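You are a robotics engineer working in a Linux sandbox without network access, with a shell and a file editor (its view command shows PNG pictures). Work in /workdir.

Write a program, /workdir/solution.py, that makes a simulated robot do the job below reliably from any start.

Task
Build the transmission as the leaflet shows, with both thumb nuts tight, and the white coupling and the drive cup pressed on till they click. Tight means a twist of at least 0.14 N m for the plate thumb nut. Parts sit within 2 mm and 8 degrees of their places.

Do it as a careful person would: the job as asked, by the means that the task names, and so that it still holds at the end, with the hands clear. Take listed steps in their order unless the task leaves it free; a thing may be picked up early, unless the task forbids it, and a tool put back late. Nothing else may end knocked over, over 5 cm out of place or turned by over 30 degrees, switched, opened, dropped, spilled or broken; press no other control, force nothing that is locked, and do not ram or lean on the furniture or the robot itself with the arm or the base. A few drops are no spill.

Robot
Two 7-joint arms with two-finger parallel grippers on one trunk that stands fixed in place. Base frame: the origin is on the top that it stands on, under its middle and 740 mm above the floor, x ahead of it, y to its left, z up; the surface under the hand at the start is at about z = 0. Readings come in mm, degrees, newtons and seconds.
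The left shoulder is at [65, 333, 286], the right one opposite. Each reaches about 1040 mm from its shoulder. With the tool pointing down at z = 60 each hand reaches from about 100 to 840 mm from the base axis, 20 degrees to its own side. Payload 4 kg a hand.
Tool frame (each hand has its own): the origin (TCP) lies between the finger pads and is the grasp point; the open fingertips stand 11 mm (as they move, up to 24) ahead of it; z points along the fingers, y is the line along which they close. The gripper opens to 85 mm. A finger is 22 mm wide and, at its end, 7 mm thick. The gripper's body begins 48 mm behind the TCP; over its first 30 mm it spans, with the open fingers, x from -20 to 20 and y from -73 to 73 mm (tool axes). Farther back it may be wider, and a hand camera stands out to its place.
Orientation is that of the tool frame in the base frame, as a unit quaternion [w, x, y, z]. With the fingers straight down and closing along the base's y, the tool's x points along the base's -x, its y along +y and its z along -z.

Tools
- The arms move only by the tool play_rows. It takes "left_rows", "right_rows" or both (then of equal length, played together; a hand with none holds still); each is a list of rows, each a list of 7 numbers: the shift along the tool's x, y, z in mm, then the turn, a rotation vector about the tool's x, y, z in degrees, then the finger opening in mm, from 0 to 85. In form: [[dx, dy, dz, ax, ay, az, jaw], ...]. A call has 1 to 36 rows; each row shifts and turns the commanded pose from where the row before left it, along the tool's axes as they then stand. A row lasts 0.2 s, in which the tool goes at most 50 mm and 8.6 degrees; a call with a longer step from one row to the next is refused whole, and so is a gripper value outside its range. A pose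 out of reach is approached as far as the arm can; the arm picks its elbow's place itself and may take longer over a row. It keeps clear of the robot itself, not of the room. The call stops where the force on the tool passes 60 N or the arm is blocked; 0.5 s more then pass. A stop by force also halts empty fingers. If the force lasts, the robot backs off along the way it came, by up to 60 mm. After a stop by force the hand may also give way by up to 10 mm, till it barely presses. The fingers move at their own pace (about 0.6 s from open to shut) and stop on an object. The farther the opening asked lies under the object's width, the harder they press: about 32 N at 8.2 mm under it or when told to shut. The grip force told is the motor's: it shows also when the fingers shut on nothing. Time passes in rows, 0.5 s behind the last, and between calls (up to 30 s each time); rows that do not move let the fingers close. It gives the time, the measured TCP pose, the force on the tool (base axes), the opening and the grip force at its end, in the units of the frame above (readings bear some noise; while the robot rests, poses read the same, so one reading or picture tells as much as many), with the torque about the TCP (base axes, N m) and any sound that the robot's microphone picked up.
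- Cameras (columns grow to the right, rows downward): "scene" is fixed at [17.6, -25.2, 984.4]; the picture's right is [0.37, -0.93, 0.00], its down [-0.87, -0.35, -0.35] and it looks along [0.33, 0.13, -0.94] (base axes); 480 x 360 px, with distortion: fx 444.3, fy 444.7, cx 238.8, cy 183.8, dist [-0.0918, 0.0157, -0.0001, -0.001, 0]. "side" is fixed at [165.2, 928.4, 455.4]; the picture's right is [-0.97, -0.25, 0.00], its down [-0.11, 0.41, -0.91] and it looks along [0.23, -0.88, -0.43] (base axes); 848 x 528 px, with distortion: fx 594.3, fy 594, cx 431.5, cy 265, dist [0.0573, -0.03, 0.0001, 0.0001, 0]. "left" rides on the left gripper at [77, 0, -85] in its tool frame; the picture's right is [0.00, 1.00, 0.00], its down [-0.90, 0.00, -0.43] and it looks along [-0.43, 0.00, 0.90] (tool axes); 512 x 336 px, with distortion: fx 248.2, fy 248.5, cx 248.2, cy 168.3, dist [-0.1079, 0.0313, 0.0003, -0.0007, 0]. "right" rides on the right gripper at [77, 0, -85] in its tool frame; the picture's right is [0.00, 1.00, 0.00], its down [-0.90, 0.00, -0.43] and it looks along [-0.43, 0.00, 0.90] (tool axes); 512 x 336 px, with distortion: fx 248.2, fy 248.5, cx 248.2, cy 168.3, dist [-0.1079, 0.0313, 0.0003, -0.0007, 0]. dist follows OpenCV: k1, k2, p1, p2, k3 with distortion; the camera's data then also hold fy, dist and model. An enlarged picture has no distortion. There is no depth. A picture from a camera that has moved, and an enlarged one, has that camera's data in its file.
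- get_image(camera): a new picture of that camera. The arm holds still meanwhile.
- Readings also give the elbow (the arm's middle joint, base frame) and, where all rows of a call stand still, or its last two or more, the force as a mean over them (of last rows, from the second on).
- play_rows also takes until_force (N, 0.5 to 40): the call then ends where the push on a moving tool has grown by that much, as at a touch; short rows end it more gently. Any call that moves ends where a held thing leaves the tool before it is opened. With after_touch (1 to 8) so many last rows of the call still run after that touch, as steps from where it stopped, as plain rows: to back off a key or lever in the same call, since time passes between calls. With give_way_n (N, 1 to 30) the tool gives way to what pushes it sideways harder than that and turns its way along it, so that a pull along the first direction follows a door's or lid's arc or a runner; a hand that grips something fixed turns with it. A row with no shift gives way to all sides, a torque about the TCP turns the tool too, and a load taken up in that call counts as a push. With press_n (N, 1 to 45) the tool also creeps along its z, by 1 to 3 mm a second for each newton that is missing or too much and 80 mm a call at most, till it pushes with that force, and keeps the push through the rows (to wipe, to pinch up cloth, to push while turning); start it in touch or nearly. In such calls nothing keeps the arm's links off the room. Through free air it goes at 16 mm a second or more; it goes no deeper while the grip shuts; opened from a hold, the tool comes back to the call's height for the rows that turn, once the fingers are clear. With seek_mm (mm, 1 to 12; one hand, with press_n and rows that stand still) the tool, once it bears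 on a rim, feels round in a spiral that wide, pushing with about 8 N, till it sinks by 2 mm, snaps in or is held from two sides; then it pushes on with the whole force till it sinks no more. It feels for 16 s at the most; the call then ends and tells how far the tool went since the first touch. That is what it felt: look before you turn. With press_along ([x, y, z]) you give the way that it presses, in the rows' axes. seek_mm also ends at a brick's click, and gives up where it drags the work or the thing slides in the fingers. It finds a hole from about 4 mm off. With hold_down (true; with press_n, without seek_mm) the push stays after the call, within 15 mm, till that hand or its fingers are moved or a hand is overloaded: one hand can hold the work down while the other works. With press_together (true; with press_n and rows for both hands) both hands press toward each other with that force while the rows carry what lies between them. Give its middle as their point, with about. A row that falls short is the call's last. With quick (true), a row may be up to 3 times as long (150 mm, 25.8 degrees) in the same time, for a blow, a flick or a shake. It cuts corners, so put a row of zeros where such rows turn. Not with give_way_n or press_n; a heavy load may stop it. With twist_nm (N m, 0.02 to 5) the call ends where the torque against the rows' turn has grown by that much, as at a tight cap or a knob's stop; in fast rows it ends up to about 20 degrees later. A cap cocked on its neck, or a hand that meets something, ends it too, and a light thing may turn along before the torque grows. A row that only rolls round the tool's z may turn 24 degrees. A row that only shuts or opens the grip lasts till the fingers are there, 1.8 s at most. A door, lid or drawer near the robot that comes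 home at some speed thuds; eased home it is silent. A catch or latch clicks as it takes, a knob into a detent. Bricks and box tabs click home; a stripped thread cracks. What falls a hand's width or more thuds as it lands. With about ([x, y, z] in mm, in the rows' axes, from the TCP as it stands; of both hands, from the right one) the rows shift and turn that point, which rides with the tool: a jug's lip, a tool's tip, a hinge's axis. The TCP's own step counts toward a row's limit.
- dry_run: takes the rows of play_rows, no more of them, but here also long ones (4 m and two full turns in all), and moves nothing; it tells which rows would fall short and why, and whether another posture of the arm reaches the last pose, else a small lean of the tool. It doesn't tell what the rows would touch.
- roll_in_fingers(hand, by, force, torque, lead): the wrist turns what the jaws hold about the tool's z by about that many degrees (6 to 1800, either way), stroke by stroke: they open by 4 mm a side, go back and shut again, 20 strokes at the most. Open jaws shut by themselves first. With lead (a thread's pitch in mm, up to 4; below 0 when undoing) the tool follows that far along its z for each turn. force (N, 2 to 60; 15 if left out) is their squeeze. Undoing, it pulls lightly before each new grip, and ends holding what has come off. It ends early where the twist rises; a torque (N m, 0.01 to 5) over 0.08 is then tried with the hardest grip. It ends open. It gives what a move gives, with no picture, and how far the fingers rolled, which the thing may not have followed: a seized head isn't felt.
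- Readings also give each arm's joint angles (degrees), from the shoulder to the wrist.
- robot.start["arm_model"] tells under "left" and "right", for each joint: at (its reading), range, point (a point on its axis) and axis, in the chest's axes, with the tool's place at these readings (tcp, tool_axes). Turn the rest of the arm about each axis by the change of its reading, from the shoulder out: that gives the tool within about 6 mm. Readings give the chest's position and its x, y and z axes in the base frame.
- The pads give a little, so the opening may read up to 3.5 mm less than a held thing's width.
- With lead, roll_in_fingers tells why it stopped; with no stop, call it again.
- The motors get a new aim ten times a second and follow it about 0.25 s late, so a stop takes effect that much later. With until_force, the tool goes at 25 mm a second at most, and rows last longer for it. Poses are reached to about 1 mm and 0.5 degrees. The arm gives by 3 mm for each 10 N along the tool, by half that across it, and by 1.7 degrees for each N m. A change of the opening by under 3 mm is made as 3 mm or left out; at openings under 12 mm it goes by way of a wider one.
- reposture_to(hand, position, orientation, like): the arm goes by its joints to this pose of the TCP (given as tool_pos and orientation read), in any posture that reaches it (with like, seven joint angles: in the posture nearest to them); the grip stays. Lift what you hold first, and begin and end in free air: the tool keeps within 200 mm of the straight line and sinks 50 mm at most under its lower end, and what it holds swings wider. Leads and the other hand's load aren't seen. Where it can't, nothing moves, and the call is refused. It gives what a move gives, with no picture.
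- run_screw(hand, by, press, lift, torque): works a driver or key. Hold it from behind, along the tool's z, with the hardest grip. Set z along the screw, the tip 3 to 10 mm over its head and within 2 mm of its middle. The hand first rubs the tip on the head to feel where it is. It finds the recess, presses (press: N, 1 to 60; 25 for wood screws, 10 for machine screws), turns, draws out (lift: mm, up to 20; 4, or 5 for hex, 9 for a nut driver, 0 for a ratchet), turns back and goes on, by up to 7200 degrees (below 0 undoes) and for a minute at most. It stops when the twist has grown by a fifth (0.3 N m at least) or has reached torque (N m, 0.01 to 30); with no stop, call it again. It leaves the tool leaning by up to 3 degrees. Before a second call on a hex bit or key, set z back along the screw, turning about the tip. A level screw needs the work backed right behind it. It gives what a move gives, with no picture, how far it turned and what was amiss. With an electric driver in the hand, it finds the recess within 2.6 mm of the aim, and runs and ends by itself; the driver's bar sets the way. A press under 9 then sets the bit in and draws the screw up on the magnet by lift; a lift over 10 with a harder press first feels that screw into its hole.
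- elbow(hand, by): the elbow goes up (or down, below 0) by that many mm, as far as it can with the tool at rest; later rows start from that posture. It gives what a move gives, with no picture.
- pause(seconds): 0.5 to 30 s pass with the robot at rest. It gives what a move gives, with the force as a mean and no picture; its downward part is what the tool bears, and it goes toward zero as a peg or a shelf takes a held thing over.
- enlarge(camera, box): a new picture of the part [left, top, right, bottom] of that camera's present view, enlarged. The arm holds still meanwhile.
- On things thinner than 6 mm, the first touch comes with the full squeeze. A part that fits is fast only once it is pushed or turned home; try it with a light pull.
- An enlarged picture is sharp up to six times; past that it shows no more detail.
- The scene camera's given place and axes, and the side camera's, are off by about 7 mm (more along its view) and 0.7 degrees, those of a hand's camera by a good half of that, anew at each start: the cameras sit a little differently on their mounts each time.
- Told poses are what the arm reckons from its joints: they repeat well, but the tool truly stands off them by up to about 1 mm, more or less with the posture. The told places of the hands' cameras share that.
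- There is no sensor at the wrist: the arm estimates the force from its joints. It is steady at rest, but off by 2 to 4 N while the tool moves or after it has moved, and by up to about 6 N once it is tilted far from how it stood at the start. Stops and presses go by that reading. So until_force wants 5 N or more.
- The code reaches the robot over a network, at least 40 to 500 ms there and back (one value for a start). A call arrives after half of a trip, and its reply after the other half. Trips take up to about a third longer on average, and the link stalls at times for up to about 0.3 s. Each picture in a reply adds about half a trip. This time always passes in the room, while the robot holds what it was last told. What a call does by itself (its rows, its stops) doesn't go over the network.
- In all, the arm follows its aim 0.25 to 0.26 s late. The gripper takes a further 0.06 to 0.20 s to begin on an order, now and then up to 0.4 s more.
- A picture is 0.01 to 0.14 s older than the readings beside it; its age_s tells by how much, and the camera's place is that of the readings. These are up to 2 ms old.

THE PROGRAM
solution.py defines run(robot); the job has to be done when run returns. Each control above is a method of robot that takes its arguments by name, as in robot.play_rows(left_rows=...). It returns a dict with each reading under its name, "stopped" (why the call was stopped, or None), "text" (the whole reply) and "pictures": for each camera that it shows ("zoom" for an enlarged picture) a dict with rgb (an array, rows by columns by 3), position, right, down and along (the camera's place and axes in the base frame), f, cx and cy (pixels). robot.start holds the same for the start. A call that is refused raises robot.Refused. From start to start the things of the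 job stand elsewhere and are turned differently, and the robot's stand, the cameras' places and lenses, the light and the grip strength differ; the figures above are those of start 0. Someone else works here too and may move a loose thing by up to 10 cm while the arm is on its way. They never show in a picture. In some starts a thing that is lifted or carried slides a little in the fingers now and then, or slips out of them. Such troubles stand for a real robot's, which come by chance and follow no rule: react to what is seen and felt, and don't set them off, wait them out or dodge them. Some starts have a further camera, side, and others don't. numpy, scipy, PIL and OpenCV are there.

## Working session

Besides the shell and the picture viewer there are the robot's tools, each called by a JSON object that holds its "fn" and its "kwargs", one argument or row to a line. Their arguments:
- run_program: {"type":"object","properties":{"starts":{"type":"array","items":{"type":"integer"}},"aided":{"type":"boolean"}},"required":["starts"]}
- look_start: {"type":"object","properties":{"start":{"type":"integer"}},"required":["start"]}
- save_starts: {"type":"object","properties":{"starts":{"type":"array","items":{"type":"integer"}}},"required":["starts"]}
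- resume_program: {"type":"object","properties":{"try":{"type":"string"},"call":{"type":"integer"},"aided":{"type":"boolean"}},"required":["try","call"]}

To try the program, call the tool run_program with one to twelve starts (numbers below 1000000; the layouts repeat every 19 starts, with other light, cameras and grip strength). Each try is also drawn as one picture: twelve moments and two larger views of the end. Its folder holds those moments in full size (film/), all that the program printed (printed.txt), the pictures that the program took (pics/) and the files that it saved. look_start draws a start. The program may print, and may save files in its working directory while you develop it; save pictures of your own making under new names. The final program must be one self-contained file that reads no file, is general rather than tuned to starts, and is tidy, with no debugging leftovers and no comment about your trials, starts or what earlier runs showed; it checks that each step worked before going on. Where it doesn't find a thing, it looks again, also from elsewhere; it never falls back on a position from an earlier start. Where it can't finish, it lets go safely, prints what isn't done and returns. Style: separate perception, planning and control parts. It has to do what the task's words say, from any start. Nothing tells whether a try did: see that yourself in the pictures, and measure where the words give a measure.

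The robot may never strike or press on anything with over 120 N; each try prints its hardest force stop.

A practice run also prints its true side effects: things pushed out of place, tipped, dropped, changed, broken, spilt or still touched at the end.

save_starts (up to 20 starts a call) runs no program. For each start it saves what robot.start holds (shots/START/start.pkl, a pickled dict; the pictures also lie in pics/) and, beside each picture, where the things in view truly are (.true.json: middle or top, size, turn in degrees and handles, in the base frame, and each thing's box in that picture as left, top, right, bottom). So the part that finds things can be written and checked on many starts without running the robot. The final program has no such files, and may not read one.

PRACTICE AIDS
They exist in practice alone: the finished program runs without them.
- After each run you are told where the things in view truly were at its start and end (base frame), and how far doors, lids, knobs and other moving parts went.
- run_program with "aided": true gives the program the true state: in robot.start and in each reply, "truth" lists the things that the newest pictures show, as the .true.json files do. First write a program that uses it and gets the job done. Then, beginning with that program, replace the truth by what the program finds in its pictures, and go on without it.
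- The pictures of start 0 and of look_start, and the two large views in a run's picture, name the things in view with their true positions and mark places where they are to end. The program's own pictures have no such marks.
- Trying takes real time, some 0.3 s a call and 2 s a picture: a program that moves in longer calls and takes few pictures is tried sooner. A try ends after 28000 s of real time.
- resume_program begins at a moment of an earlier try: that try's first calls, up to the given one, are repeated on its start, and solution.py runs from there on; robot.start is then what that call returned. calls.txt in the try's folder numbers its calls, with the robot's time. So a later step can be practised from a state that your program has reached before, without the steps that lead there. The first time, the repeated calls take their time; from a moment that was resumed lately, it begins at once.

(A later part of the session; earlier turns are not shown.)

```bash
cd /workdir; cut -c1-210 runs/024_start70/printed.txt | grep -v '^ *$' | grep -v "  hand \|  seat \|  base \| touch \|  slot \|roll_in" | grep -v "there True" | awk 'NR>8' | head -120 | cut -c1-170 | grep -v "PLAN.*cost [0-4]\.[0-9] $" | grep -v "again.*s0\.[5-9]"
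```

```text
[170 t259]   there False [192.73 177.15   0.31] 0.20/0.46 d029
small gear: the small gear has been moved
[188 t281]   over d031 4.5s 12 views; missing [] new small gear [193. 176.  28.] L0 s0.52 T;
[252 t366]   again large gear d048 0.6s [536.6  350.12  -0.74] lean 0.1 hd -0.0 moved [-3.96 -0.77 -0.9 ] s0.43 truth[large gear d[-2.36 -2.89 -0.74] tilt0]
[299 t428] FORCED DROP sleeve [370.38  66.95 115.57]
[300 t429]   .. play_rows  thud None
sleeve at the motor end: forced drop
[318 t451]   over d061 2.1s 12 views; missing [] new sleeve [373.  66.  15.] L0 s0.52 T;
[348 t488] PLAN sleeve at the axle end 5.1s right from [182.52 276.67   7.6 ] lean 90 tilt 50 w 15.5 open 31.5 cost 10.5 
[356 t506]   there False [168.24 275.68   7.86] 0.24/0.75 d071
sleeve at the axle end: the sleeve has been moved
[369 t515]   over d072 2.3s 8 views; missing [] new sleeve [183. 277.   8.] L89 s0.44 T;
[376 t530] PLAN sleeve at the axle end 5.0s right from [182.49 276.76   7.61] lean 90 tilt 50 w 15.5 open 31.5 cost 10.3 
[384 t546]   there False [199.07 276.7    7.86] 0.29/0.67 d075
sleeve at the axle end: the sleeve has been moved
[397 t556]   over d076 2.3s 8 views; missing [] new sleeve [183. 276.   8.] L91 s0.46 T;
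[404 t570]   again sleeve d077 0.6s [167.14 276.41   7.46] lean 89.7 hd 0.4 moved [-0.02  0.43 -0.17] s0.47 truth[pillar sleeve d[-0.36 -2.13 -0.46] tilt90]
[404 t570] PLAN sleeve at the axle end 4.9s right from [182.64 276.87   7.54] lean 90 tilt 50 w 15.5 open 31.5 cost 10.2 
[409 t583]   again sleeve d078 0.5s [168.35 275.76   7.61] lean 89.2 hd 1.2 moved [ 1.2  -0.69  0.29] s0.49 truth[pillar sleeve d[ 0.84 -2.82 -0.17] tilt90]
[451 t643] FORCED DROP upper plate [242.73  88.13 103.46]
upper plate: forced drop
[471 t667]   over d091 1.4s 12 views; missing [] new upper plate [241.  89.   4.] L0 s0.87 T;
[471 t667] NO PLAN upper plate 0.3s
upper plate: the upper plate can't be gripped where it seems to lie
[494 t708]   over d094 1.3s 12 views; missing [] new 
[494 t708] NO PLAN upper plate 0.3s
[494 t708] DRAG upper plate 0.5s left [240.49  88.93   3.37] [-44.35 -18.37   0.  ] 25
[517 t756]   over d096 1.5s 12 views; missing [] new upper plate [197.  73.   4.] L0 s0.93 T;
[541 t786]   .. play_rows   stopped in row 3 (left hand): it sank and bears again, or is held from two sides; the comm
[587 t868]   .. play_rows   stopped in row 1 (right hand): the held thing left the tool; the commanded pose is now the
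upper idler bearing: the fingers did not get hold of the bearing
[607 t894]   over d115 1.5s 12 views; missing [] new bearing [241. 374.  18.] L0 s0.78 T;
[607 t894] PLAN upper idler bearing 42.1s left from [296.48 376.27  17.49] lean 0 tilt -5 w 22 open 38 cost 6.2 
[642 t962] PLAN upper axle bearing 19.1s right from [241.24 374.32  17.64] lean 0 tilt 5 w 22 open 38 cost 6.3 
upper axle bearing: the fingers did not get hold of the bearing
[674 t1024]   over d128 0.7s 12 views; missing [] new bearing [240. 373.  18.] L0 s0.75 T;
[674 t1024] PLAN upper axle bearing 15.0s right from [240.37 373.01  18.01] lean 0 tilt 5 w 22 open 38 cost 6.1 
upper axle bearing: the fingers did not get hold of the bearing
[705 t1083]   over d131 1.0s 12 views; missing [] new bearing [240. 374.  18.] L0 s0.77 T;
[705 t1083] PLAN upper axle bearing 23.8s right from [240.22 373.61  17.7 ] lean 0 tilt 5 w 22 open 38 cost 8.3 
upper axle bearing: the fingers did not get hold of the bearing
[736 t1150]   over d134 0.7s 12 views; missing [] new bearing [241. 374.  18.] L0 s0.74 T;
[736 t1150] PLAN upper axle bearing 23.4s right from [240.67 373.66  17.81] lean 0 tilt 5 w 22 open 38 cost 8.8 
upper axle bearing: the fingers did not get hold of the bearing
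[767 t1217]   over d137 0.7s 12 views; missing [] new bearing [240. 375.  18.] L0 s0.77 T;
[767 t1217] PLAN upper axle bearing 24.8s right from [239.86 374.91  17.7 ] lean 0 tilt 5 w 22 open 38 cost 10.3 
upper axle bearing: the fingers did not get hold of the bearing
[798 t1285]   over d140 0.7s 12 views; missing [] new bearing [240. 375.  17.] L0 s0.77 T;
[798 t1285] PLAN upper axle bearing 24.3s right from [240.3  375.3   17.33] lean 0 tilt 5 w 22 open 38 cost 11.7 
upper axle bearing: the fingers did not get hold of the bearing
[829 t1353]   over d143 0.7s 12 views; missing [] new bearing [241. 375.  18.] L0 s0.76 T;
[829 t1353] PLAN upper axle bearing 24.6s right from [241.07 374.9   17.54] lean 0 tilt 5 w 22 open 38 cost 12.7 
upper axle bearing: the fingers did not get hold of the bearing
[860 t1421]   over d146 0.8s 12 views; missing [] new bearing [241. 375.  18.] L0 s0.71 T;
[860 t1421] PLAN upper axle bearing 25.1s right from [241.27 374.55  17.68] lean 0 tilt 5 w 22 open 38 cost 13.3 
upper axle bearing: the fingers did not get hold of the bearing
[891 t1490]   over d149 0.7s 12 views; missing [] new bearing [240. 374.  18.] L0 s0.74 T;
[891 t1490] PLAN upper axle bearing 25.2s right from [239.71 374.08  18.01] lean 0 tilt 5 w 22 open 38 cost 14.4 
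upper axle bearing: the fingers did not get hold of the bearing
[922 t1558]   over d152 1.0s 12 views; missing [] new bearing [239. 375.  17.] L0 s0.75 T;
[922 t1558] PLAN upper axle bearing 24.9s right from [238.67 374.51  17.4 ] lean 0 tilt 5 w 22 open 38 cost 15.7 
upper axle bearing: the fingers did not get hold of the bearing
[953 t1628]   over d155 7.1s 12 views; missing [] new bearing [236. 379.  18.] L58 s0.45 T;
[960 t1654] PLAN upper axle bearing 2.9s left from [235.45 379.34  17.87] lean 58 tilt 60 w 22 open 38 cost 10.5 RELAY
[986 t1704]   again bearing d161 0.6s [295.26 -82.9    7.26] lean 0.0 hd -0.0 moved [-4.74 -2.9  -6.37] s0.45 truth[sealed bearing d[-1.74  0.1  -0.24] tilt0]
[1020 t1745]   again thumb nut d170 0.2s [ 163.18 -272.7     0.11] lean 0.0 hd -0.0 moved [0.28 0.14 0.06] s0.48 truth[plate thumb nut d[-0.82 -1.7  -0.39] tilt0]
[1034 t1762] FORCED DROP thumb nut [339.91 159.47  98.21]
thumb nut at the motor end: forced drop
[1054 t1784]   over d175 0.5s 12 views; missing [] new thumb nut [339. 161.  75.] L2 s0.64 T;
[1061 t1804]   again thumb nut d176 0.4s [339.01 161.48  68.16] lean 1.5 hd -104.3 moved [-0.19  0.24 -0.01] s0.49 truth[plate thumb nut d[-1.09 -0.66 -0.35] tilt0]
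[1066 t1810]   again thumb nut d177 0.8s [339.36 160.08  67.56] lean 1.5 hd -104.3 moved [ 0.36 -1.4  -0.59] s0.35 truth[plate thumb nut d[-0.74 -2.06 -0.94] tilt0]
[1087 t1830] VISIT thumb nut at the motor end 0.7s left
[1121 t2037] FORCED DROP thumb nut [322.33  86.01 108.91]
thumb nut at the axle end: forced drop
[1140 t2058]   over d191 27.1s 12 views; missing [] new thumb nut [320.  82.  71.] L10 s0.47 T;
[1147 t2105]   again thumb nut d192 3.0s [320.44  84.13  64.73] lean 11.1 hd -72.9 moved [ 0.17  0.76 -0.04] s0.30 truth[plate thumb nut d[-0.99 -0.04  0.11] tilt10]
```

```bash
cd /workdir; cut -c1-190 runs/024_start70/printed.txt | grep -v '^ *$' | awk '/^\[1[2-9][0-9][0-9] |^coupling|^drive|^Giv|^Not/' | grep -v "  hand \|  seat \|  base \|roll_in" | grep -v "there True" | cut -c1-170 | head -60; grep "^6[45][0-9] \|^58[0-9] " runs/024_start70/log.txt | cut -c1-230; grep "^\[64[0-9] \|^\[65[0-9] " runs/024_start70/printed.txt | cut -c1-200
```

```text
[1209 t2340] FORCED DROP drive cup [314.14  59.17 110.87]
drive cup: forced drop
[1228 t2362]   over d208 29.7s 12 views; missing [] new drive cup [314.  58.  80.] L21 s0.30 ;
[1235 t2411]   again drive cup d209 3.1s None
[1278 t2448]   over d212 89.2s 32 views; missing ['drive cup'] new 
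[1285 t2496]   again drive cup d213 3.6s None
[1302 t2550]   over d214 10.3s 12 views; missing ['drive cup'] new 
[1318 t2590]   over d215 12.5s 12 views; missing ['drive cup'] new coupling [ 248. -184.   15.] L0 s0.47 T;
[1334 t2630]   over d217 23.5s 12 views; missing ['drive cup'] new 
[1351 t2681]   over d218 11.8s 12 views; missing ['drive cup'] new 
[1367 t2725]   over d219 3.3s 12 views; missing ['drive cup'] new 
[1385 t2758]   over d220 11.6s 12 views; missing ['drive cup'] new 
[1401 t2799]   over d221 11.8s 12 views; missing ['drive cup'] new 
[1408 t2840]   again drive cup d222 2.3s None
[1424 t2863]   over d224 30.6s 12 views; missing ['drive cup'] new 
[1440 t2914]   over d226 16.5s 12 views; missing ['drive cup'] new 
[1447 t2962]   again drive cup d227 3.1s None
[1464 t2987]   over d228 2.8s 12 views; missing ['drive cup'] new 
[1482 t3009]   over d229 7.0s 12 views; missing ['drive cup'] new 
[1498 t3042]   over d230 5.0s 12 views; missing ['drive cup'] new 
[1516 t3072]   over d231 6.3s 12 views; missing ['drive cup'] new 
drive cup: no drive cup is in sight
[1559 t3114]   over d233 40.5s 32 views; missing ['drive cup'] new 
[1576 t3166]   over d234 9.1s 12 views; missing ['drive cup'] new 
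[1592 t3219]   over d235 7.5s 12 views; missing ['drive cup'] new 
[1608 t3252]   over d237 21.0s 12 views; missing ['drive cup'] new 
[1615 t3302]   again drive cup d238 3.2s None
[1632 t3326]   over d239 8.9s 12 views; missing ['drive cup'] new 
[1648 t3364]   over d240 3.9s 12 views; missing ['drive cup'] new 
[1666 t3398]   over d241 9.7s 12 views; missing ['drive cup'] new 
[1682 t3435]   over d242 9.7s 12 views; missing ['drive cup'] new 
[1698 t3475]   over d244 28.3s 12 views; missing ['drive cup'] new 
[1714 t3525]   over d246 15.6s 12 views; missing ['drive cup'] new 
[1721 t3573]   again drive cup d247 3.1s None
[1738 t3598]   over d248 2.8s 12 views; missing ['drive cup'] new 
[1756 t3620]   over d249 7.6s 12 views; missing ['drive cup'] new 
[1772 t3653]   over d250 4.1s 12 views; missing ['drive cup'] new 
[1790 t3681]   over d251 5.2s 12 views; missing ['drive cup'] new 
Giving up: no drive cup is in sight
Not done: drive cup, coupling
581 t862.1 reposture_to right   {} -> [242.2 372.6 127.9] F[ 0.3  0.5 -0.4] M[-0.01 -0.08 -0.02] w38.5 {}
583 t863.1 play_rows right [-0.67  0.85  0.03  0.05  0.09 -0.02] 38.0 {} -> [242.6 372.6 128.4] F[ 0.5  0.9 -0.9] M[-0.06 -0.01 -0.03] w38.5 {}
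584 t864.6 play_rows right [-6.92  0.24 77.1   0.03  0.03 -0.01] 38.0 {} -> [243.3 372.   50.7] F[-0.2  1.3 -0.8] M[-0.25 -0.01  0.02] w38.5 {}
586 t866.0 play_rows right [-0.78 -0.01  8.64  0.08  0.04 -0.  ] 38.0 {'until_force': 6.0} -> [243.4 371.9  42. ] F[-0.4  0.7 -0.6] M[ 0.03 -0.06  0.03] w38.5 {}
587 t867.7 play_rows right [0. 0. 0. 0. 0. 0.] 13.0 {} -> [244.2 372.2  44.5] F[-0.1  0.1  1.2] M[ 0.04 -0.09 -0.03] w13.3 {'stopped': 'stopped in row 1 (right hand): the held thing left the tool; the commanded pose is now the mea
588 t868.9 play_rows right [0. 0. 0. 0. 0. 0.] 38.0 {} -> [244.2 372.2  44.3] F[-0.3  0.3  0.4] M[ 0.04 -0.1  -0.03] w38.5 {}
589 t869.6 play_rows right [0. 0. 0. 0. 0. 0.] 38.0 {} -> [244.2 372.3  44.5] F[-0.3  0.3  0.4] M[ 0.05 -0.09 -0.03] w38.5 {}
641 t962.4 play_rows left [19.41 72.57 -1.72 -0.06  0.01 -0.01] 30.0 {} -> [326.9  96.4 127.6] F[ 1.1  0.4 -0.2] M[ 0.16  0.21 -0.13] w30.3 {}
643 t984.7 reposture_to left   {} -> [522.3 329.1 713.1] F[ 0.2 -0.2 -1.4] M[ 0.2  -0.11 -0.25] w30.3 {}
644 t985.5 play_rows right [0. 0. 0. 0. 0. 0.] 38.0 {} -> [ 520.8 -327.6  712.5] F[-1.8  0.6  0.7] M[ 0.05 -0.38 -0.03] w38.5 {}
645 t989.4 reposture_to right   {} -> [278.9 309.2 127.4] F[-0.3  0.9  0.4] M[-0.03  0.01 -0.01] w38.5 {}
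647 t991.5 reposture_to right   {} -> [241.7 373.2 128. ] F[ 0.2  1.4 -0.6] M[-0.02 -0.07  0.03] w38.5 {}
649 t992.5 play_rows right [-1.77  1.24 -0.33 -0.03  0.01  0.1 ] 38.0 {} -> [244.7 373.  128. ] F[-0.5  1.1  0. ] M[-0.08 -0.02 -0.01] w38.5 {}
650 t993.8 play_rows right [-6.65 -0.33 76.85 -0.03  0.    0.06] 38.0 {} -> [243.3 372.1  51.3] F[-0.5  0.5  0. ] M[-0.06 -0.17  0.  ] w38.5 {}
652 t995.2 play_rows right [-0.7   0.17  8.78 -0.03 -0.02 -0.06] 38.0 {'until_force': 6.0} -> [243.6 372.6  42.7] F[0.2 0.7 0.1] M[0.02 0.01 0.01] w38.5 {}
653 t996.0 play_rows right [-0.05  0.01  0.48 -0.   -0.01 -0.04] 38.0 {'until_force': 6.0} -> [243.6 372.5  42.5] F[-0.1  0.7  0.1] M[ 0.01 -0.04  0.04] w38.5 {}
654 t997.1 play_rows right [0. 0. 0. 0. 0. 0.] 13.0 {} -> [244.  373.5  44.7] F[0.  0.2 2.5] M[-0.04 -0.06  0.06] w12.6 {}
655 t998.1 play_rows right [0. 0. 0. 0. 0. 0.] 38.0 {} -> [243.7 372.6  41.6] F[-0.3 -0.1  0.2] M[ 0.1  -0.06  0.06] w38.5 {}
656 t998.9 play_rows right [0. 0. 0. 0. 0. 0.] 38.0 {} -> [243.7 372.6  41.7] F[-0.3 -0.1  0.2] M[ 0.1  -0.06  0.06] w38.5 {}
657 t1000.6 play_rows right [  7.11   0.02 -81.49   0.    -0.    -0.  ] 38.0 {} -> [243.2 372.4 123.6] F[-0.6  0.1 -0.4] M[ 0.01 -0.14 -0.12] w38.5 {}
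658 t1005.0 reposture_to right   {} -> [ 520.9 -328.4  712.3] F[-3.1  1.7  0.1] M[-0.02 -0.45 -0.07] w38.5 {}
659 t1006.3 play_rows left [0. 0. 0. 0. 0. 0.] 85.0 {} -> [522.3 329.1 712. ] F[-0.2 -0.2 -1.2] M[ 0.35 -0.15 -0.25] w84.7 {}
[642 t962]   base d124 0.1s [321.6   89.87   0.7 ] lean 0.1 hd -104.4 moved [-0.45  1.27  1.89] s0.59
[642 t962]   slot d125 0.1s bearing misfit [0.42 0.19 0.33] s0.57 truth[sealed bearing d[-1.87 -0.05  0.39] tilt0] truth[upper plate d[ 1.13 10.95  4.39] tilt0]
[642 t962] PLAN upper axle bearing 19.1s right from [241.24 374.32  17.64] lean 0 tilt 5 w 22 open 38 cost 6.3 
[648 t992]   again bearing d126 0.1s [243.23 373.1   14.21] lean 0.0 hd -0.0 moved [ 1.98 -1.22  0.08] s0.77 truth[sealed bearing d[ 0.23 -1.9  -0.29] tilt0]
[651 t994]   there True [243.28 373.13  14.11] 0.64/0.75 d127
```

```bash
cd /workdir; wc -l src/*.py; ls runs | tail -12; cat runs/024_start71/printed.txt | head -40
```

```text
   223 src/a_head.py
   198 src/b_kit.py
   346 src/c_see.py
   628 src/d_scene.py
    53 src/e_plan.py
   440 src/f_grasp.py
   248 src/g_arm.py
   432 src/h_job.py
  2568 total
021_start110
021_start111
022_start100
023_start100
024_start65
024_start66
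024_start67
024_start68
024_start69
024_start70
024_start71
024_start72
                                                                                                                                                                                                                                                                                                                                                                                                                                                                                                                                                                                                                                                                                                                                                                                                                                                                                                                                                                                                                                                                                                                                                                                                                                                                                                                                                                                                                                                                                                                                                                                                                                                                                                                                                                                                                                                                                                                                                                                                                                                                                                                                                                                                                                                                                                                                                                                                                        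                                                                                                                                                                            
TROUBLES 0 [] cpu 4
Traceback (most recent call last):
  File "solution.py", line 2725, in run
    else: _run(robot)
          ~~~~^^^^^^^
  File "solution.py", line 2570, in run
    job.explore()
    ~~~~~~~~~~~^^
  File "solution.py", line 2472, in explore
    scene.base = calibrate(arm.camera, close, scene.base, scene.fixtures())
                 ~~~~~~~~~^^^^^^^^^^^^^^^^^^^^^^^^^^^^^^^^^^^^^^^^^^^^^^^^^
  File "solution.py", line 2650, in g
    r = f(*a, **k); after(r, before, f'{time.process_time()-t0:.1f}s', *a); return r
  File "solution.py", line 749, in calibrate
    rows = np.vstack([np.hstack([np.eye(3)[:, :2], -view.told[:3, :3]]) for view in views])
ValueError: need at least one array to concatenate
```

```bash
cd /workdir; cat src/h_job.py
```

```text
# ======================================================================================
# Control: taking, fitting and fastening parts
# ======================================================================================

SNUG, TIGHT = 0.18, 0.26  # N m; the twist at which a nut is down, and that with which it is finished
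PUSHES = (20, 30, 40)     # N; for cup and coupling
PROBES = ((0, 0), (0.8, 0), (-0.8, 0), (0, 0.8), (0, -0.8), (0, 0))  # aims beside a seat, along the hand's axes


def surroundings(part, margin):
    """Points in and round a part."""
    low, high = part.shape.low - margin, part.shape.high + margin
    return apply(part.pose, grid(*(np.linspace(a, b, 4) for a, b in zip(low, high))))


class Errand:
    """What one hand does for one slot."""

    def __init__(self, crew, plan):
        self.crew, self.scene, self.plan, self.slot = crew, crew.scene, plan, plan.slot
        self.arm, self.goal = crew.engage(plan.hand), plan.place

    def attempt(self):
        """Carries the errand out. Where the arm finds no way, the next plan is to take another."""
        try:
            self.carry_out()
        except NoWay:
            self.scene.failed.append(self.goal.part @ self.plan.grip.tool)
            raise

    def hover(self, stance):
        return shift(z=stance.rise) @ stance.part @ self.plan.grip.tool

    def look_at_base(self, points):
        """Measures the base anew, in two views of points. Returns the views."""
        views = self.crew.look(self.arm, self.hover(self.plan.place), points)
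        base = find_base_again(views, self.scene, [self.scene.base], self.slot)
        if base is None:
            self.scene.doubt = self.scene.base[:3, 3]
            raise Trouble("the base is no longer where it was")
        self.scene.base = base.pose
        return views

    def inspect(self):
        """Makes sure that the slot's part is in it. Returns how far over its seat it is."""
        scene, slot, kind = self.scene, self.slot, self.slot.kind
        reach = 95 if kind is PLATE else 42
        around = apply(slot.pose(scene.base), grid(span(reach, reach), (-32, 0, 32), (0, kind.height)))
        found = find_in_slot(slot, self.look_at_base(around), scene)
        limits = (2.8, 8.5, 12) if kind in FASTENED else (1.8, 1.8, 6)
        aside, over, tilt = misfit(found, slot.pose(scene.base))
        if found.score > kind.evident and np.less((aside, over, tilt), limits).all():
            return over
        slot.filled = False
        if found.score > 1.3 * kind.evident:
            scene.loose.append(found)
        else:
            scene.doubt = found.middle
        raise Trouble(f"the {kind.name} is not in its place")

    def carry_out(self):
        self.inspect()
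        self.slot.done = True


class Handling(Errand):
    """One transfer, from the look at the loose part to the check of it in its slot."""

    def carry_out(self):
        self.kind, self.goal = self.plan.part.kind, self.plan.pick
        try:
            self.take(self.approach())
            self.goal = self.plan.place
            if self.slot:
                self.fit()
            else:
                self.set_down(self.plan.place)
        except Trouble:
            self.withdraw()
            raise
        if self.slot and self.kind not in FASTENED:
            super().carry_out()

    def holding(self):
        return -4 < self.arm.opening - self.plan.grip.width < 2.5

    def forget(self, why):
        """Takes the part out of the scene, so that it is sought again."""
        self.scene.loose.remove(self.plan.part)
        self.scene.doubt = self.plan.part.middle
        return Trouble(why)

    def approach(self):
        """Measures the loose part and brings the open fingers just over it. Returns its pose."""
        arm, plan, scene, part = self.arm, self.plan, self.scene, self.plan.part
        arm.set_jaw(plan.pick.opening)
        views = self.crew.look(arm, self.hover(plan.pick), surroundings(part, 8))
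        found = find_again(part, views, scene)
        if found is None:
            scene.mistaken.append(part)
            raise self.forget(f"the {self.kind.name} is no longer where it was")
        pose, expected = alike(found, plan.pick.part), part.middle
        if angle_between(pose[:3, 2], plan.pick.part[:3, 2]) > 8 or np.linalg.norm(found.middle - expected) > 7:
            part.pose, part.unsure = found.pose, found.score < FAIR
            raise Trouble(f"the {self.kind.name} lies otherwise than it seemed")
        tool = pose @ plan.grip.tool
        self.crew.travel(arm, shift(z=plan.pick.rise) @ tool, plan.pick.joints)
        clearance = surroundings(found, 0)[:, 2].max() + 6 - apply(tool, arm.outline())[:, 2].min()
        arm.go(shift(z=clearance) @ tool, 25)
        last, hiders = arm.look_at(surroundings(found, 4)), neighbours(part, scene)
        found = settled(found, views + [last], scene, hiders)
        if not still_there(found, views, last, hiders):
            raise self.forget(f"the {self.kind.name} has been moved")
        return alike(found, pose)

    def take(self, pose):
        arm, plan = self.arm, self.plan
        tool = pose @ plan.grip.tool
        if arm.feel(tool, 4):
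            arm.rise(1.5)
        elif (lag := arm.pose[2, 3] - tool[2, 3]) > 0.4:
            arm.feel(shift(z=-lag) @ tool)
        if arm.pose[2, 3] < tool[2, 3] + 0.6 * self.kind.hold:
            arm.set_jaw(plan.grip.width - 9)
        if not self.holding():
            self.scene.failed.append(tool)
            arm.set_jaw(plan.pick.opening)
            raise self.forget(f"the fingers did not get hold of the {self.kind.name}")
        self.scene.loose.remove(plan.part)
        plan.pick.part, arm.load = pose, part_at(self.kind, centred(inverse(arm.pose) @ pose, plan.grip))
        arm.rise(12, 4)
        arm.rise(plan.pick.rise - 12, 15)
        self.check_load()

    def check_load(self):
        """Measures how the part sits in the fingers now."""
        arm = self.arm
        view = arm.look_at(surroundings(arm.riders(arm.pose)[1], 4), see_load=True)
        if not self.holding():
            raise Trouble(f"the {self.kind.name} has slipped out of the fingers")
        found = find_in_hand(self.kind, view.tool @ arm.load.pose, view.tool, [view])
        if found.score > LIKELY:
            arm.load = part_at(self.kind, inverse(view.tool) @ found.pose)

    def tool_for(self, pose, height):
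        """The tool's pose with the held part at a height over a pose."""
        return shift(z=height) @ pose @ inverse(self.arm.load.pose)

    def over(self, seat):
        """How far the held part's foot is over a seat."""
        return (self.arm.pose @ self.arm.load.pose - seat)[2, 3]

    def let_go(self, opening):
        self.arm.set_jaw(opening)
        self.arm.load = None
        self.arm.clear()

    def fit(self):
        arm, plan, scene, slot = self.arm, self.plan, self.scene, self.slot
        views = self.look_at_base(apply(scene.base, grid(span(80, 20), span(28, 14), (LOWER_TOP, slot.mouth))))
        seat, depth = spun_like(find_seat(slot, views, scene), plan.place.part), slot.mouth - slot.z
        self.crew.travel(arm, self.tool_for(seat, plan.place.rise), plan.place.joints)
        misses = []
        for probe in PROBES:
            arm.go(self.tool_for(seat, depth + 18), 15)
            close = arm.look_at(apply(slot.pose(scene.base), grid((-30, 30), (-28, 28), [depth])))
            self.check_load()
            seat = spun_like(find_seat(slot, views + [close], scene), seat)
            aim = seat @ shift(*probe)
            arm.go(self.tool_for(aim, depth + 6), 6)
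            if self.insert(aim, misses):
                slot.filled = True
                return self.let_go(plan.place.opening)
            misses.append(self.over(seat))
            arm.rise(max(depth + 10 - self.over(seat), 6), 6)
            if min(misses) > 6 and len(misses) == 3:
                break
        scene.failed.append(self.tool_for(seat, 0))
        scene.question(slot)
        raise Trouble(f"the {self.kind.name} does not go in")

    def insert(self, seat, misses):
        """Lowers the held part into its seat, and feels for the way where it catches. Returns whether it is in.
        A bearing sinks so little before the fingertips land that a miss, on the rim, may have to tell the level."""
        arm, kind = self.arm, self.kind
        arm.feel(self.tool_for(seat, -4))
        if kind is BEARING:
            stands_out = apply(inverse(arm.load.pose), hand_points(self.plan.grip.width))[:, 2].min()
            limit = max(POCKET_DEPTH - 0.5 * min(stands_out, POCKET_DEPTH), *(miss - 1.3 for miss in misses), 0)
            limit = 5.0 if len(misses) == len(PROBES) - 1 else min(limit, 4.2)
        else:
            limit = 7.5 if kind is NUT else 5.5
            if self.holding() and self.over(seat) > 4.2:
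                self.work_in(seat)
        if not self.holding():
            raise Trouble(f"the {kind.name} has slipped out of the fingers")
        return self.over(seat) < limit and np.linalg.norm((arm.pose @ arm.load.pose - seat)[:2, 3]) < 3.5

    def work_in(self, seat):
        """Pushes a nut onto its stud, turns a gear to and fro while it bears on other teeth,
        and feels round for the way with anything else."""
        arm = self.arm
        if self.kind is NUT:
            arm.press(8)
        elif self.kind in GEARS and self.over(seat) > self.slot.mouth - self.slot.z + 1.5:
            turns = [arm.load.pose @ turn("z", a) @ inverse(arm.load.pose) for a in [2] * 5 + [-2] * 10 + [2] * 5]
            arm.press(6, [untwist(step) for step in turns])
        else:
            arm.press(8, seek_mm=3)

    def set_down(self, stance):
        arm = self.arm
        self.crew.travel(arm, self.tool_for(stance.part, stance.rise), stance.joints)
        self.check_load()
        arm.go(self.tool_for(stance.part, 18), 15)
        arm.feel(self.tool_for(stance.part, -8))
        part = part_at(self.kind, stance.part)
        part.pose, part.unsure = shift(z=sunk(part, self.scene)) @ part.pose, lean(part.pose) > 10
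        self.scene.loose.append(part)
        self.let_go(stance.opening)

    def withdraw(self):
        """Puts back what the hand still holds, or notes where it has dropped it."""
        arm = self.arm
        for _ in range(3):
            arm.set_jaw(arm.jaw)
            if arm.load and not self.holding():
                self.scene.doubt, arm.load = arm.riders(arm.pose)[1].middle, None
            with contextlib.suppress(Trouble):
                arm.clear()
                if arm.load:
                    self.set_down(self.plan.pick)
                return
        if arm.load:
            raise GiveUp(f"the {self.kind.name} can't be put down")


class Fastening(Errand):
    """Tightens a nut that sits on its stud, or presses cup or coupling home."""

    def carry_out(self):
        arm, plan, slot = self.arm, self.plan, self.slot
        arm.set_jaw(plan.place.opening)
        over = self.inspect()
        tool = shift(z=over) @ spun_like(slot.pose(self.scene.base), plan.place.part) @ plan.grip.tool
        self.crew.travel(arm, shift(z=plan.place.rise) @ tool, plan.place.joints)
        try:
            arm.go(shift(z=14) @ tool, 15)
            fast = self.tighten(tool) if slot.kind is NUT else self.press_home(tool)
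        finally:
            arm.set_jaw(plan.place.opening)
            arm.clear()
        over = self.inspect()
        if slot.kind is NUT and over < 0.9 and not fast:
            slot.filled = False
            self.scene.loose.append(part_at(NUT, end_for_end(slot.pose(self.scene.base), NUT)))
            raise Trouble("the thumb nut turns freely, as it does when it is upside down")
        if over > (2.2 if fast else 0.9):
            raise Trouble(f"the {slot.kind.name} is not fast yet")
        slot.done = True

    def tighten(self, tool):
        if self.arm.feel(tool, 3):
            raise Trouble("the fingers met something beside the nut")
        snug = any(self.arm.roll(1080, SNUG) for _ in range(4))
        if snug:
            self.arm.roll(40, TIGHT)
        return snug

    def press_home(self, tool):
        self.arm.feel(shift(z=-4) @ tool)
        for force in PUSHES:
            self.arm.press(force)
            if "snap" in self.crew.link.heard:
                return True
        return False


class Dragging(Errand):
    """Draws a loose part away from what keeps the fingers from gripping it."""

    def carry_out(self):
        arm, plan = self.arm, self.plan
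        tool = plan.place.part @ plan.grip.tool
        arm.set_jaw(0)
        self.crew.travel(arm, self.hover(plan.place), plan.place.joints)
        try:
            arm.go(shift(z=10) @ tool, 15)
            if arm.feel(shift(z=-9) @ tool):
                arm.press(TOUCH, [np.r_[plan.way @ tool[:3, :3] / 24, 0, 0, 0]] * 24)
        finally:
            arm.clear()


# ======================================================================================
# The job
# ======================================================================================

ATTEMPTS = 16      # for each slot
VAIN_SEARCHES = 2  # of the whole table, before a part is given up for lost


class Job:
    def __init__(self, robot):
        self.scene = Scene()
        self.crew = Crew(robot, self.scene)
        self.vain_searches = 0

    def survey(self):
        crew = self.crew
        hands = sorted(crew.arms, key=lambda hand: hand != crew.busy)
        return [view for hand in hands for view in crew.survey(hand, survey_poses(hand, crew.arms[hand].camera))]

    def explore(self):
        """Looks the table over, and corrects the hands' cameras on the base."""
        crew, scene = self.crew, self.scene
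        crew.begin()
        views = self.survey()
        for arm in crew.arms.values():
            arm.camera.wood = wood_tint([view for view in views if view.camera is arm.camera])
        read_room(scene, views)
        base = find_plate(BASE, views, scene, scene.fixtures())
        if base is None:
            raise GiveUp("the base is not in sight")
        scene.base = base.pose
        for hand in reversed(crew.arms):
            arm = crew.engage(hand)
            face = apply(scene.base, grid((-90, 90), (-30, 30), [LOWER_TOP]))
            close = [arm.look_at(face) for _ in crew.visit(arm, calibration_poses(hand, scene.base))]
            scene.base = calibrate(arm.camera, close, scene.base, scene.fixtures())
        read_room(scene, views)
        look_over(scene, views)

    def sweeps(self, doubt):
        """Ever wider looks: round a doubtful place, at the assembly, over the table, and at all of it closely."""
        crew, scene = self.crew, self.scene
        base = scene.base[:3, 3]
        if doubt is not None:
            yield crew.survey_round(doubt)
            if np.linalg.norm((doubt - base)[:2]) > 60:
                yield crew.survey_round(base)
        yield self.survey()
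        for place in grid((480, 280, 100), np.arange(scene.right + 110, scene.left, 220)):
            yield crew.survey_round(place)

    def examine(self, kind):
        """Takes a close look at the parts of a kind that the wide views left unsure."""
        scene = self.scene
        for part in [part for part in scene.loose if part.kind is kind and part.unsure]:
            part.unsure = False
            if views := self.crew.close_up(surroundings(part, 14)):
                found = find_again(part, views, scene)
                scene.loose.remove(part)
                (scene.loose if found else scene.mistaken).append(found or part)

    def accounted_for(self, kind):
        self.examine(kind)
        self.scene.claim()
        return not self.scene.missing(kind)

    def search(self, kind):
        """Looks till every part of a kind is accounted for. After the nearest looks, faint likenesses count too."""
        scene, sweeps, unread = self.scene, filter(None, self.sweeps(self.scene.doubt)), []
        scene.doubt = None
        for count, views in enumerate(sweeps):
            if len(close := views_of(scene.base[:3, 3], views)) > 1:
                if base := find_base_again(close, scene, [scene.base]) or find_moved_base(views, scene):
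                    scene.base = base.pose
            look_over(scene, views, anyhow=True)
            unread.append(views)
            while not self.accounted_for(kind) and unread and count:
                find_round_parts(scene, unread.pop(0), LIKELY, anyhow=True)
            if not scene.missing(kind):
                return
        self.vain_searches += 1
        if self.vain_searches == VAIN_SEARCHES and not scene.at_hand(kind):
            raise GiveUp(f"no {kind.name} is in sight")

    def step(self, slot):
        """Does the next thing that a slot needs."""
        crew, scene = self.crew, self.scene
        self.examine(slot.kind)
        if scene.doubt is not None or not (slot.filled or scene.at_hand(slot.kind)):
            self.search(slot.kind)
        if slot.filled:
            plan = plan_visit(scene, slot, crew.room, crew.postures(), crew.busy)
            (Fastening if slot.kind in FASTENED else Errand)(crew, plan).attempt()
        elif plan := plan_transfer(scene, slot, crew.room, crew.postures(), crew.busy):
            Handling(crew, plan).attempt()
        else:
            self.free(scene.at_hand(slot.kind)[0])

    def free(self, part):
        """Has a part that can't be gripped looked at again; if that has been done, draws it aside first."""
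        crew, scene = self.crew, self.scene
        scene.doubt, again = part.middle, any(part.distance(place) < DRAGS[0] for place in scene.awkward)
        scene.awkward.append(part.middle)
        if not again:
            part.unsure = True
            raise Trouble(f"the {part.kind.name} can't be gripped where it seems to lie")
        Dragging(crew, plan_drag(scene, part, crew.room, crew.postures())).attempt()

    def build(self):
        """Works on the first slot that isn't done, till all are."""
        attempts, last = dict.fromkeys(self.scene.slots, ATTEMPTS), None
        while slot := next((slot for slot in self.scene.slots if not slot.done), None):
            if not attempts[slot]:
                raise GiveUp(f"the {slot.name} can't be fitted")
            if slot is not last:
                self.crew.link.heard, last = "", slot
            attempts[slot] -= 1
            try:
                self.step(slot)
            except Trouble as trouble:
                print(f"{slot.name}: {trouble}")

    def finish(self):
        """Takes the hands clear and tells what isn't done."""
        with contextlib.suppress(Trouble):
            self.crew.park()
        left = [slot.name for slot in self.scene.slots if not slot.done]
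        print("Not done: " + ", ".join(left) if left else "The transmission is built.")


def run(robot):
    job = Job(robot)
    try:
        job.explore()
        job.build()
    except (Trouble, GiveUp) as reason:
        print(f"Giving up: {reason}")
    job.finish()
```

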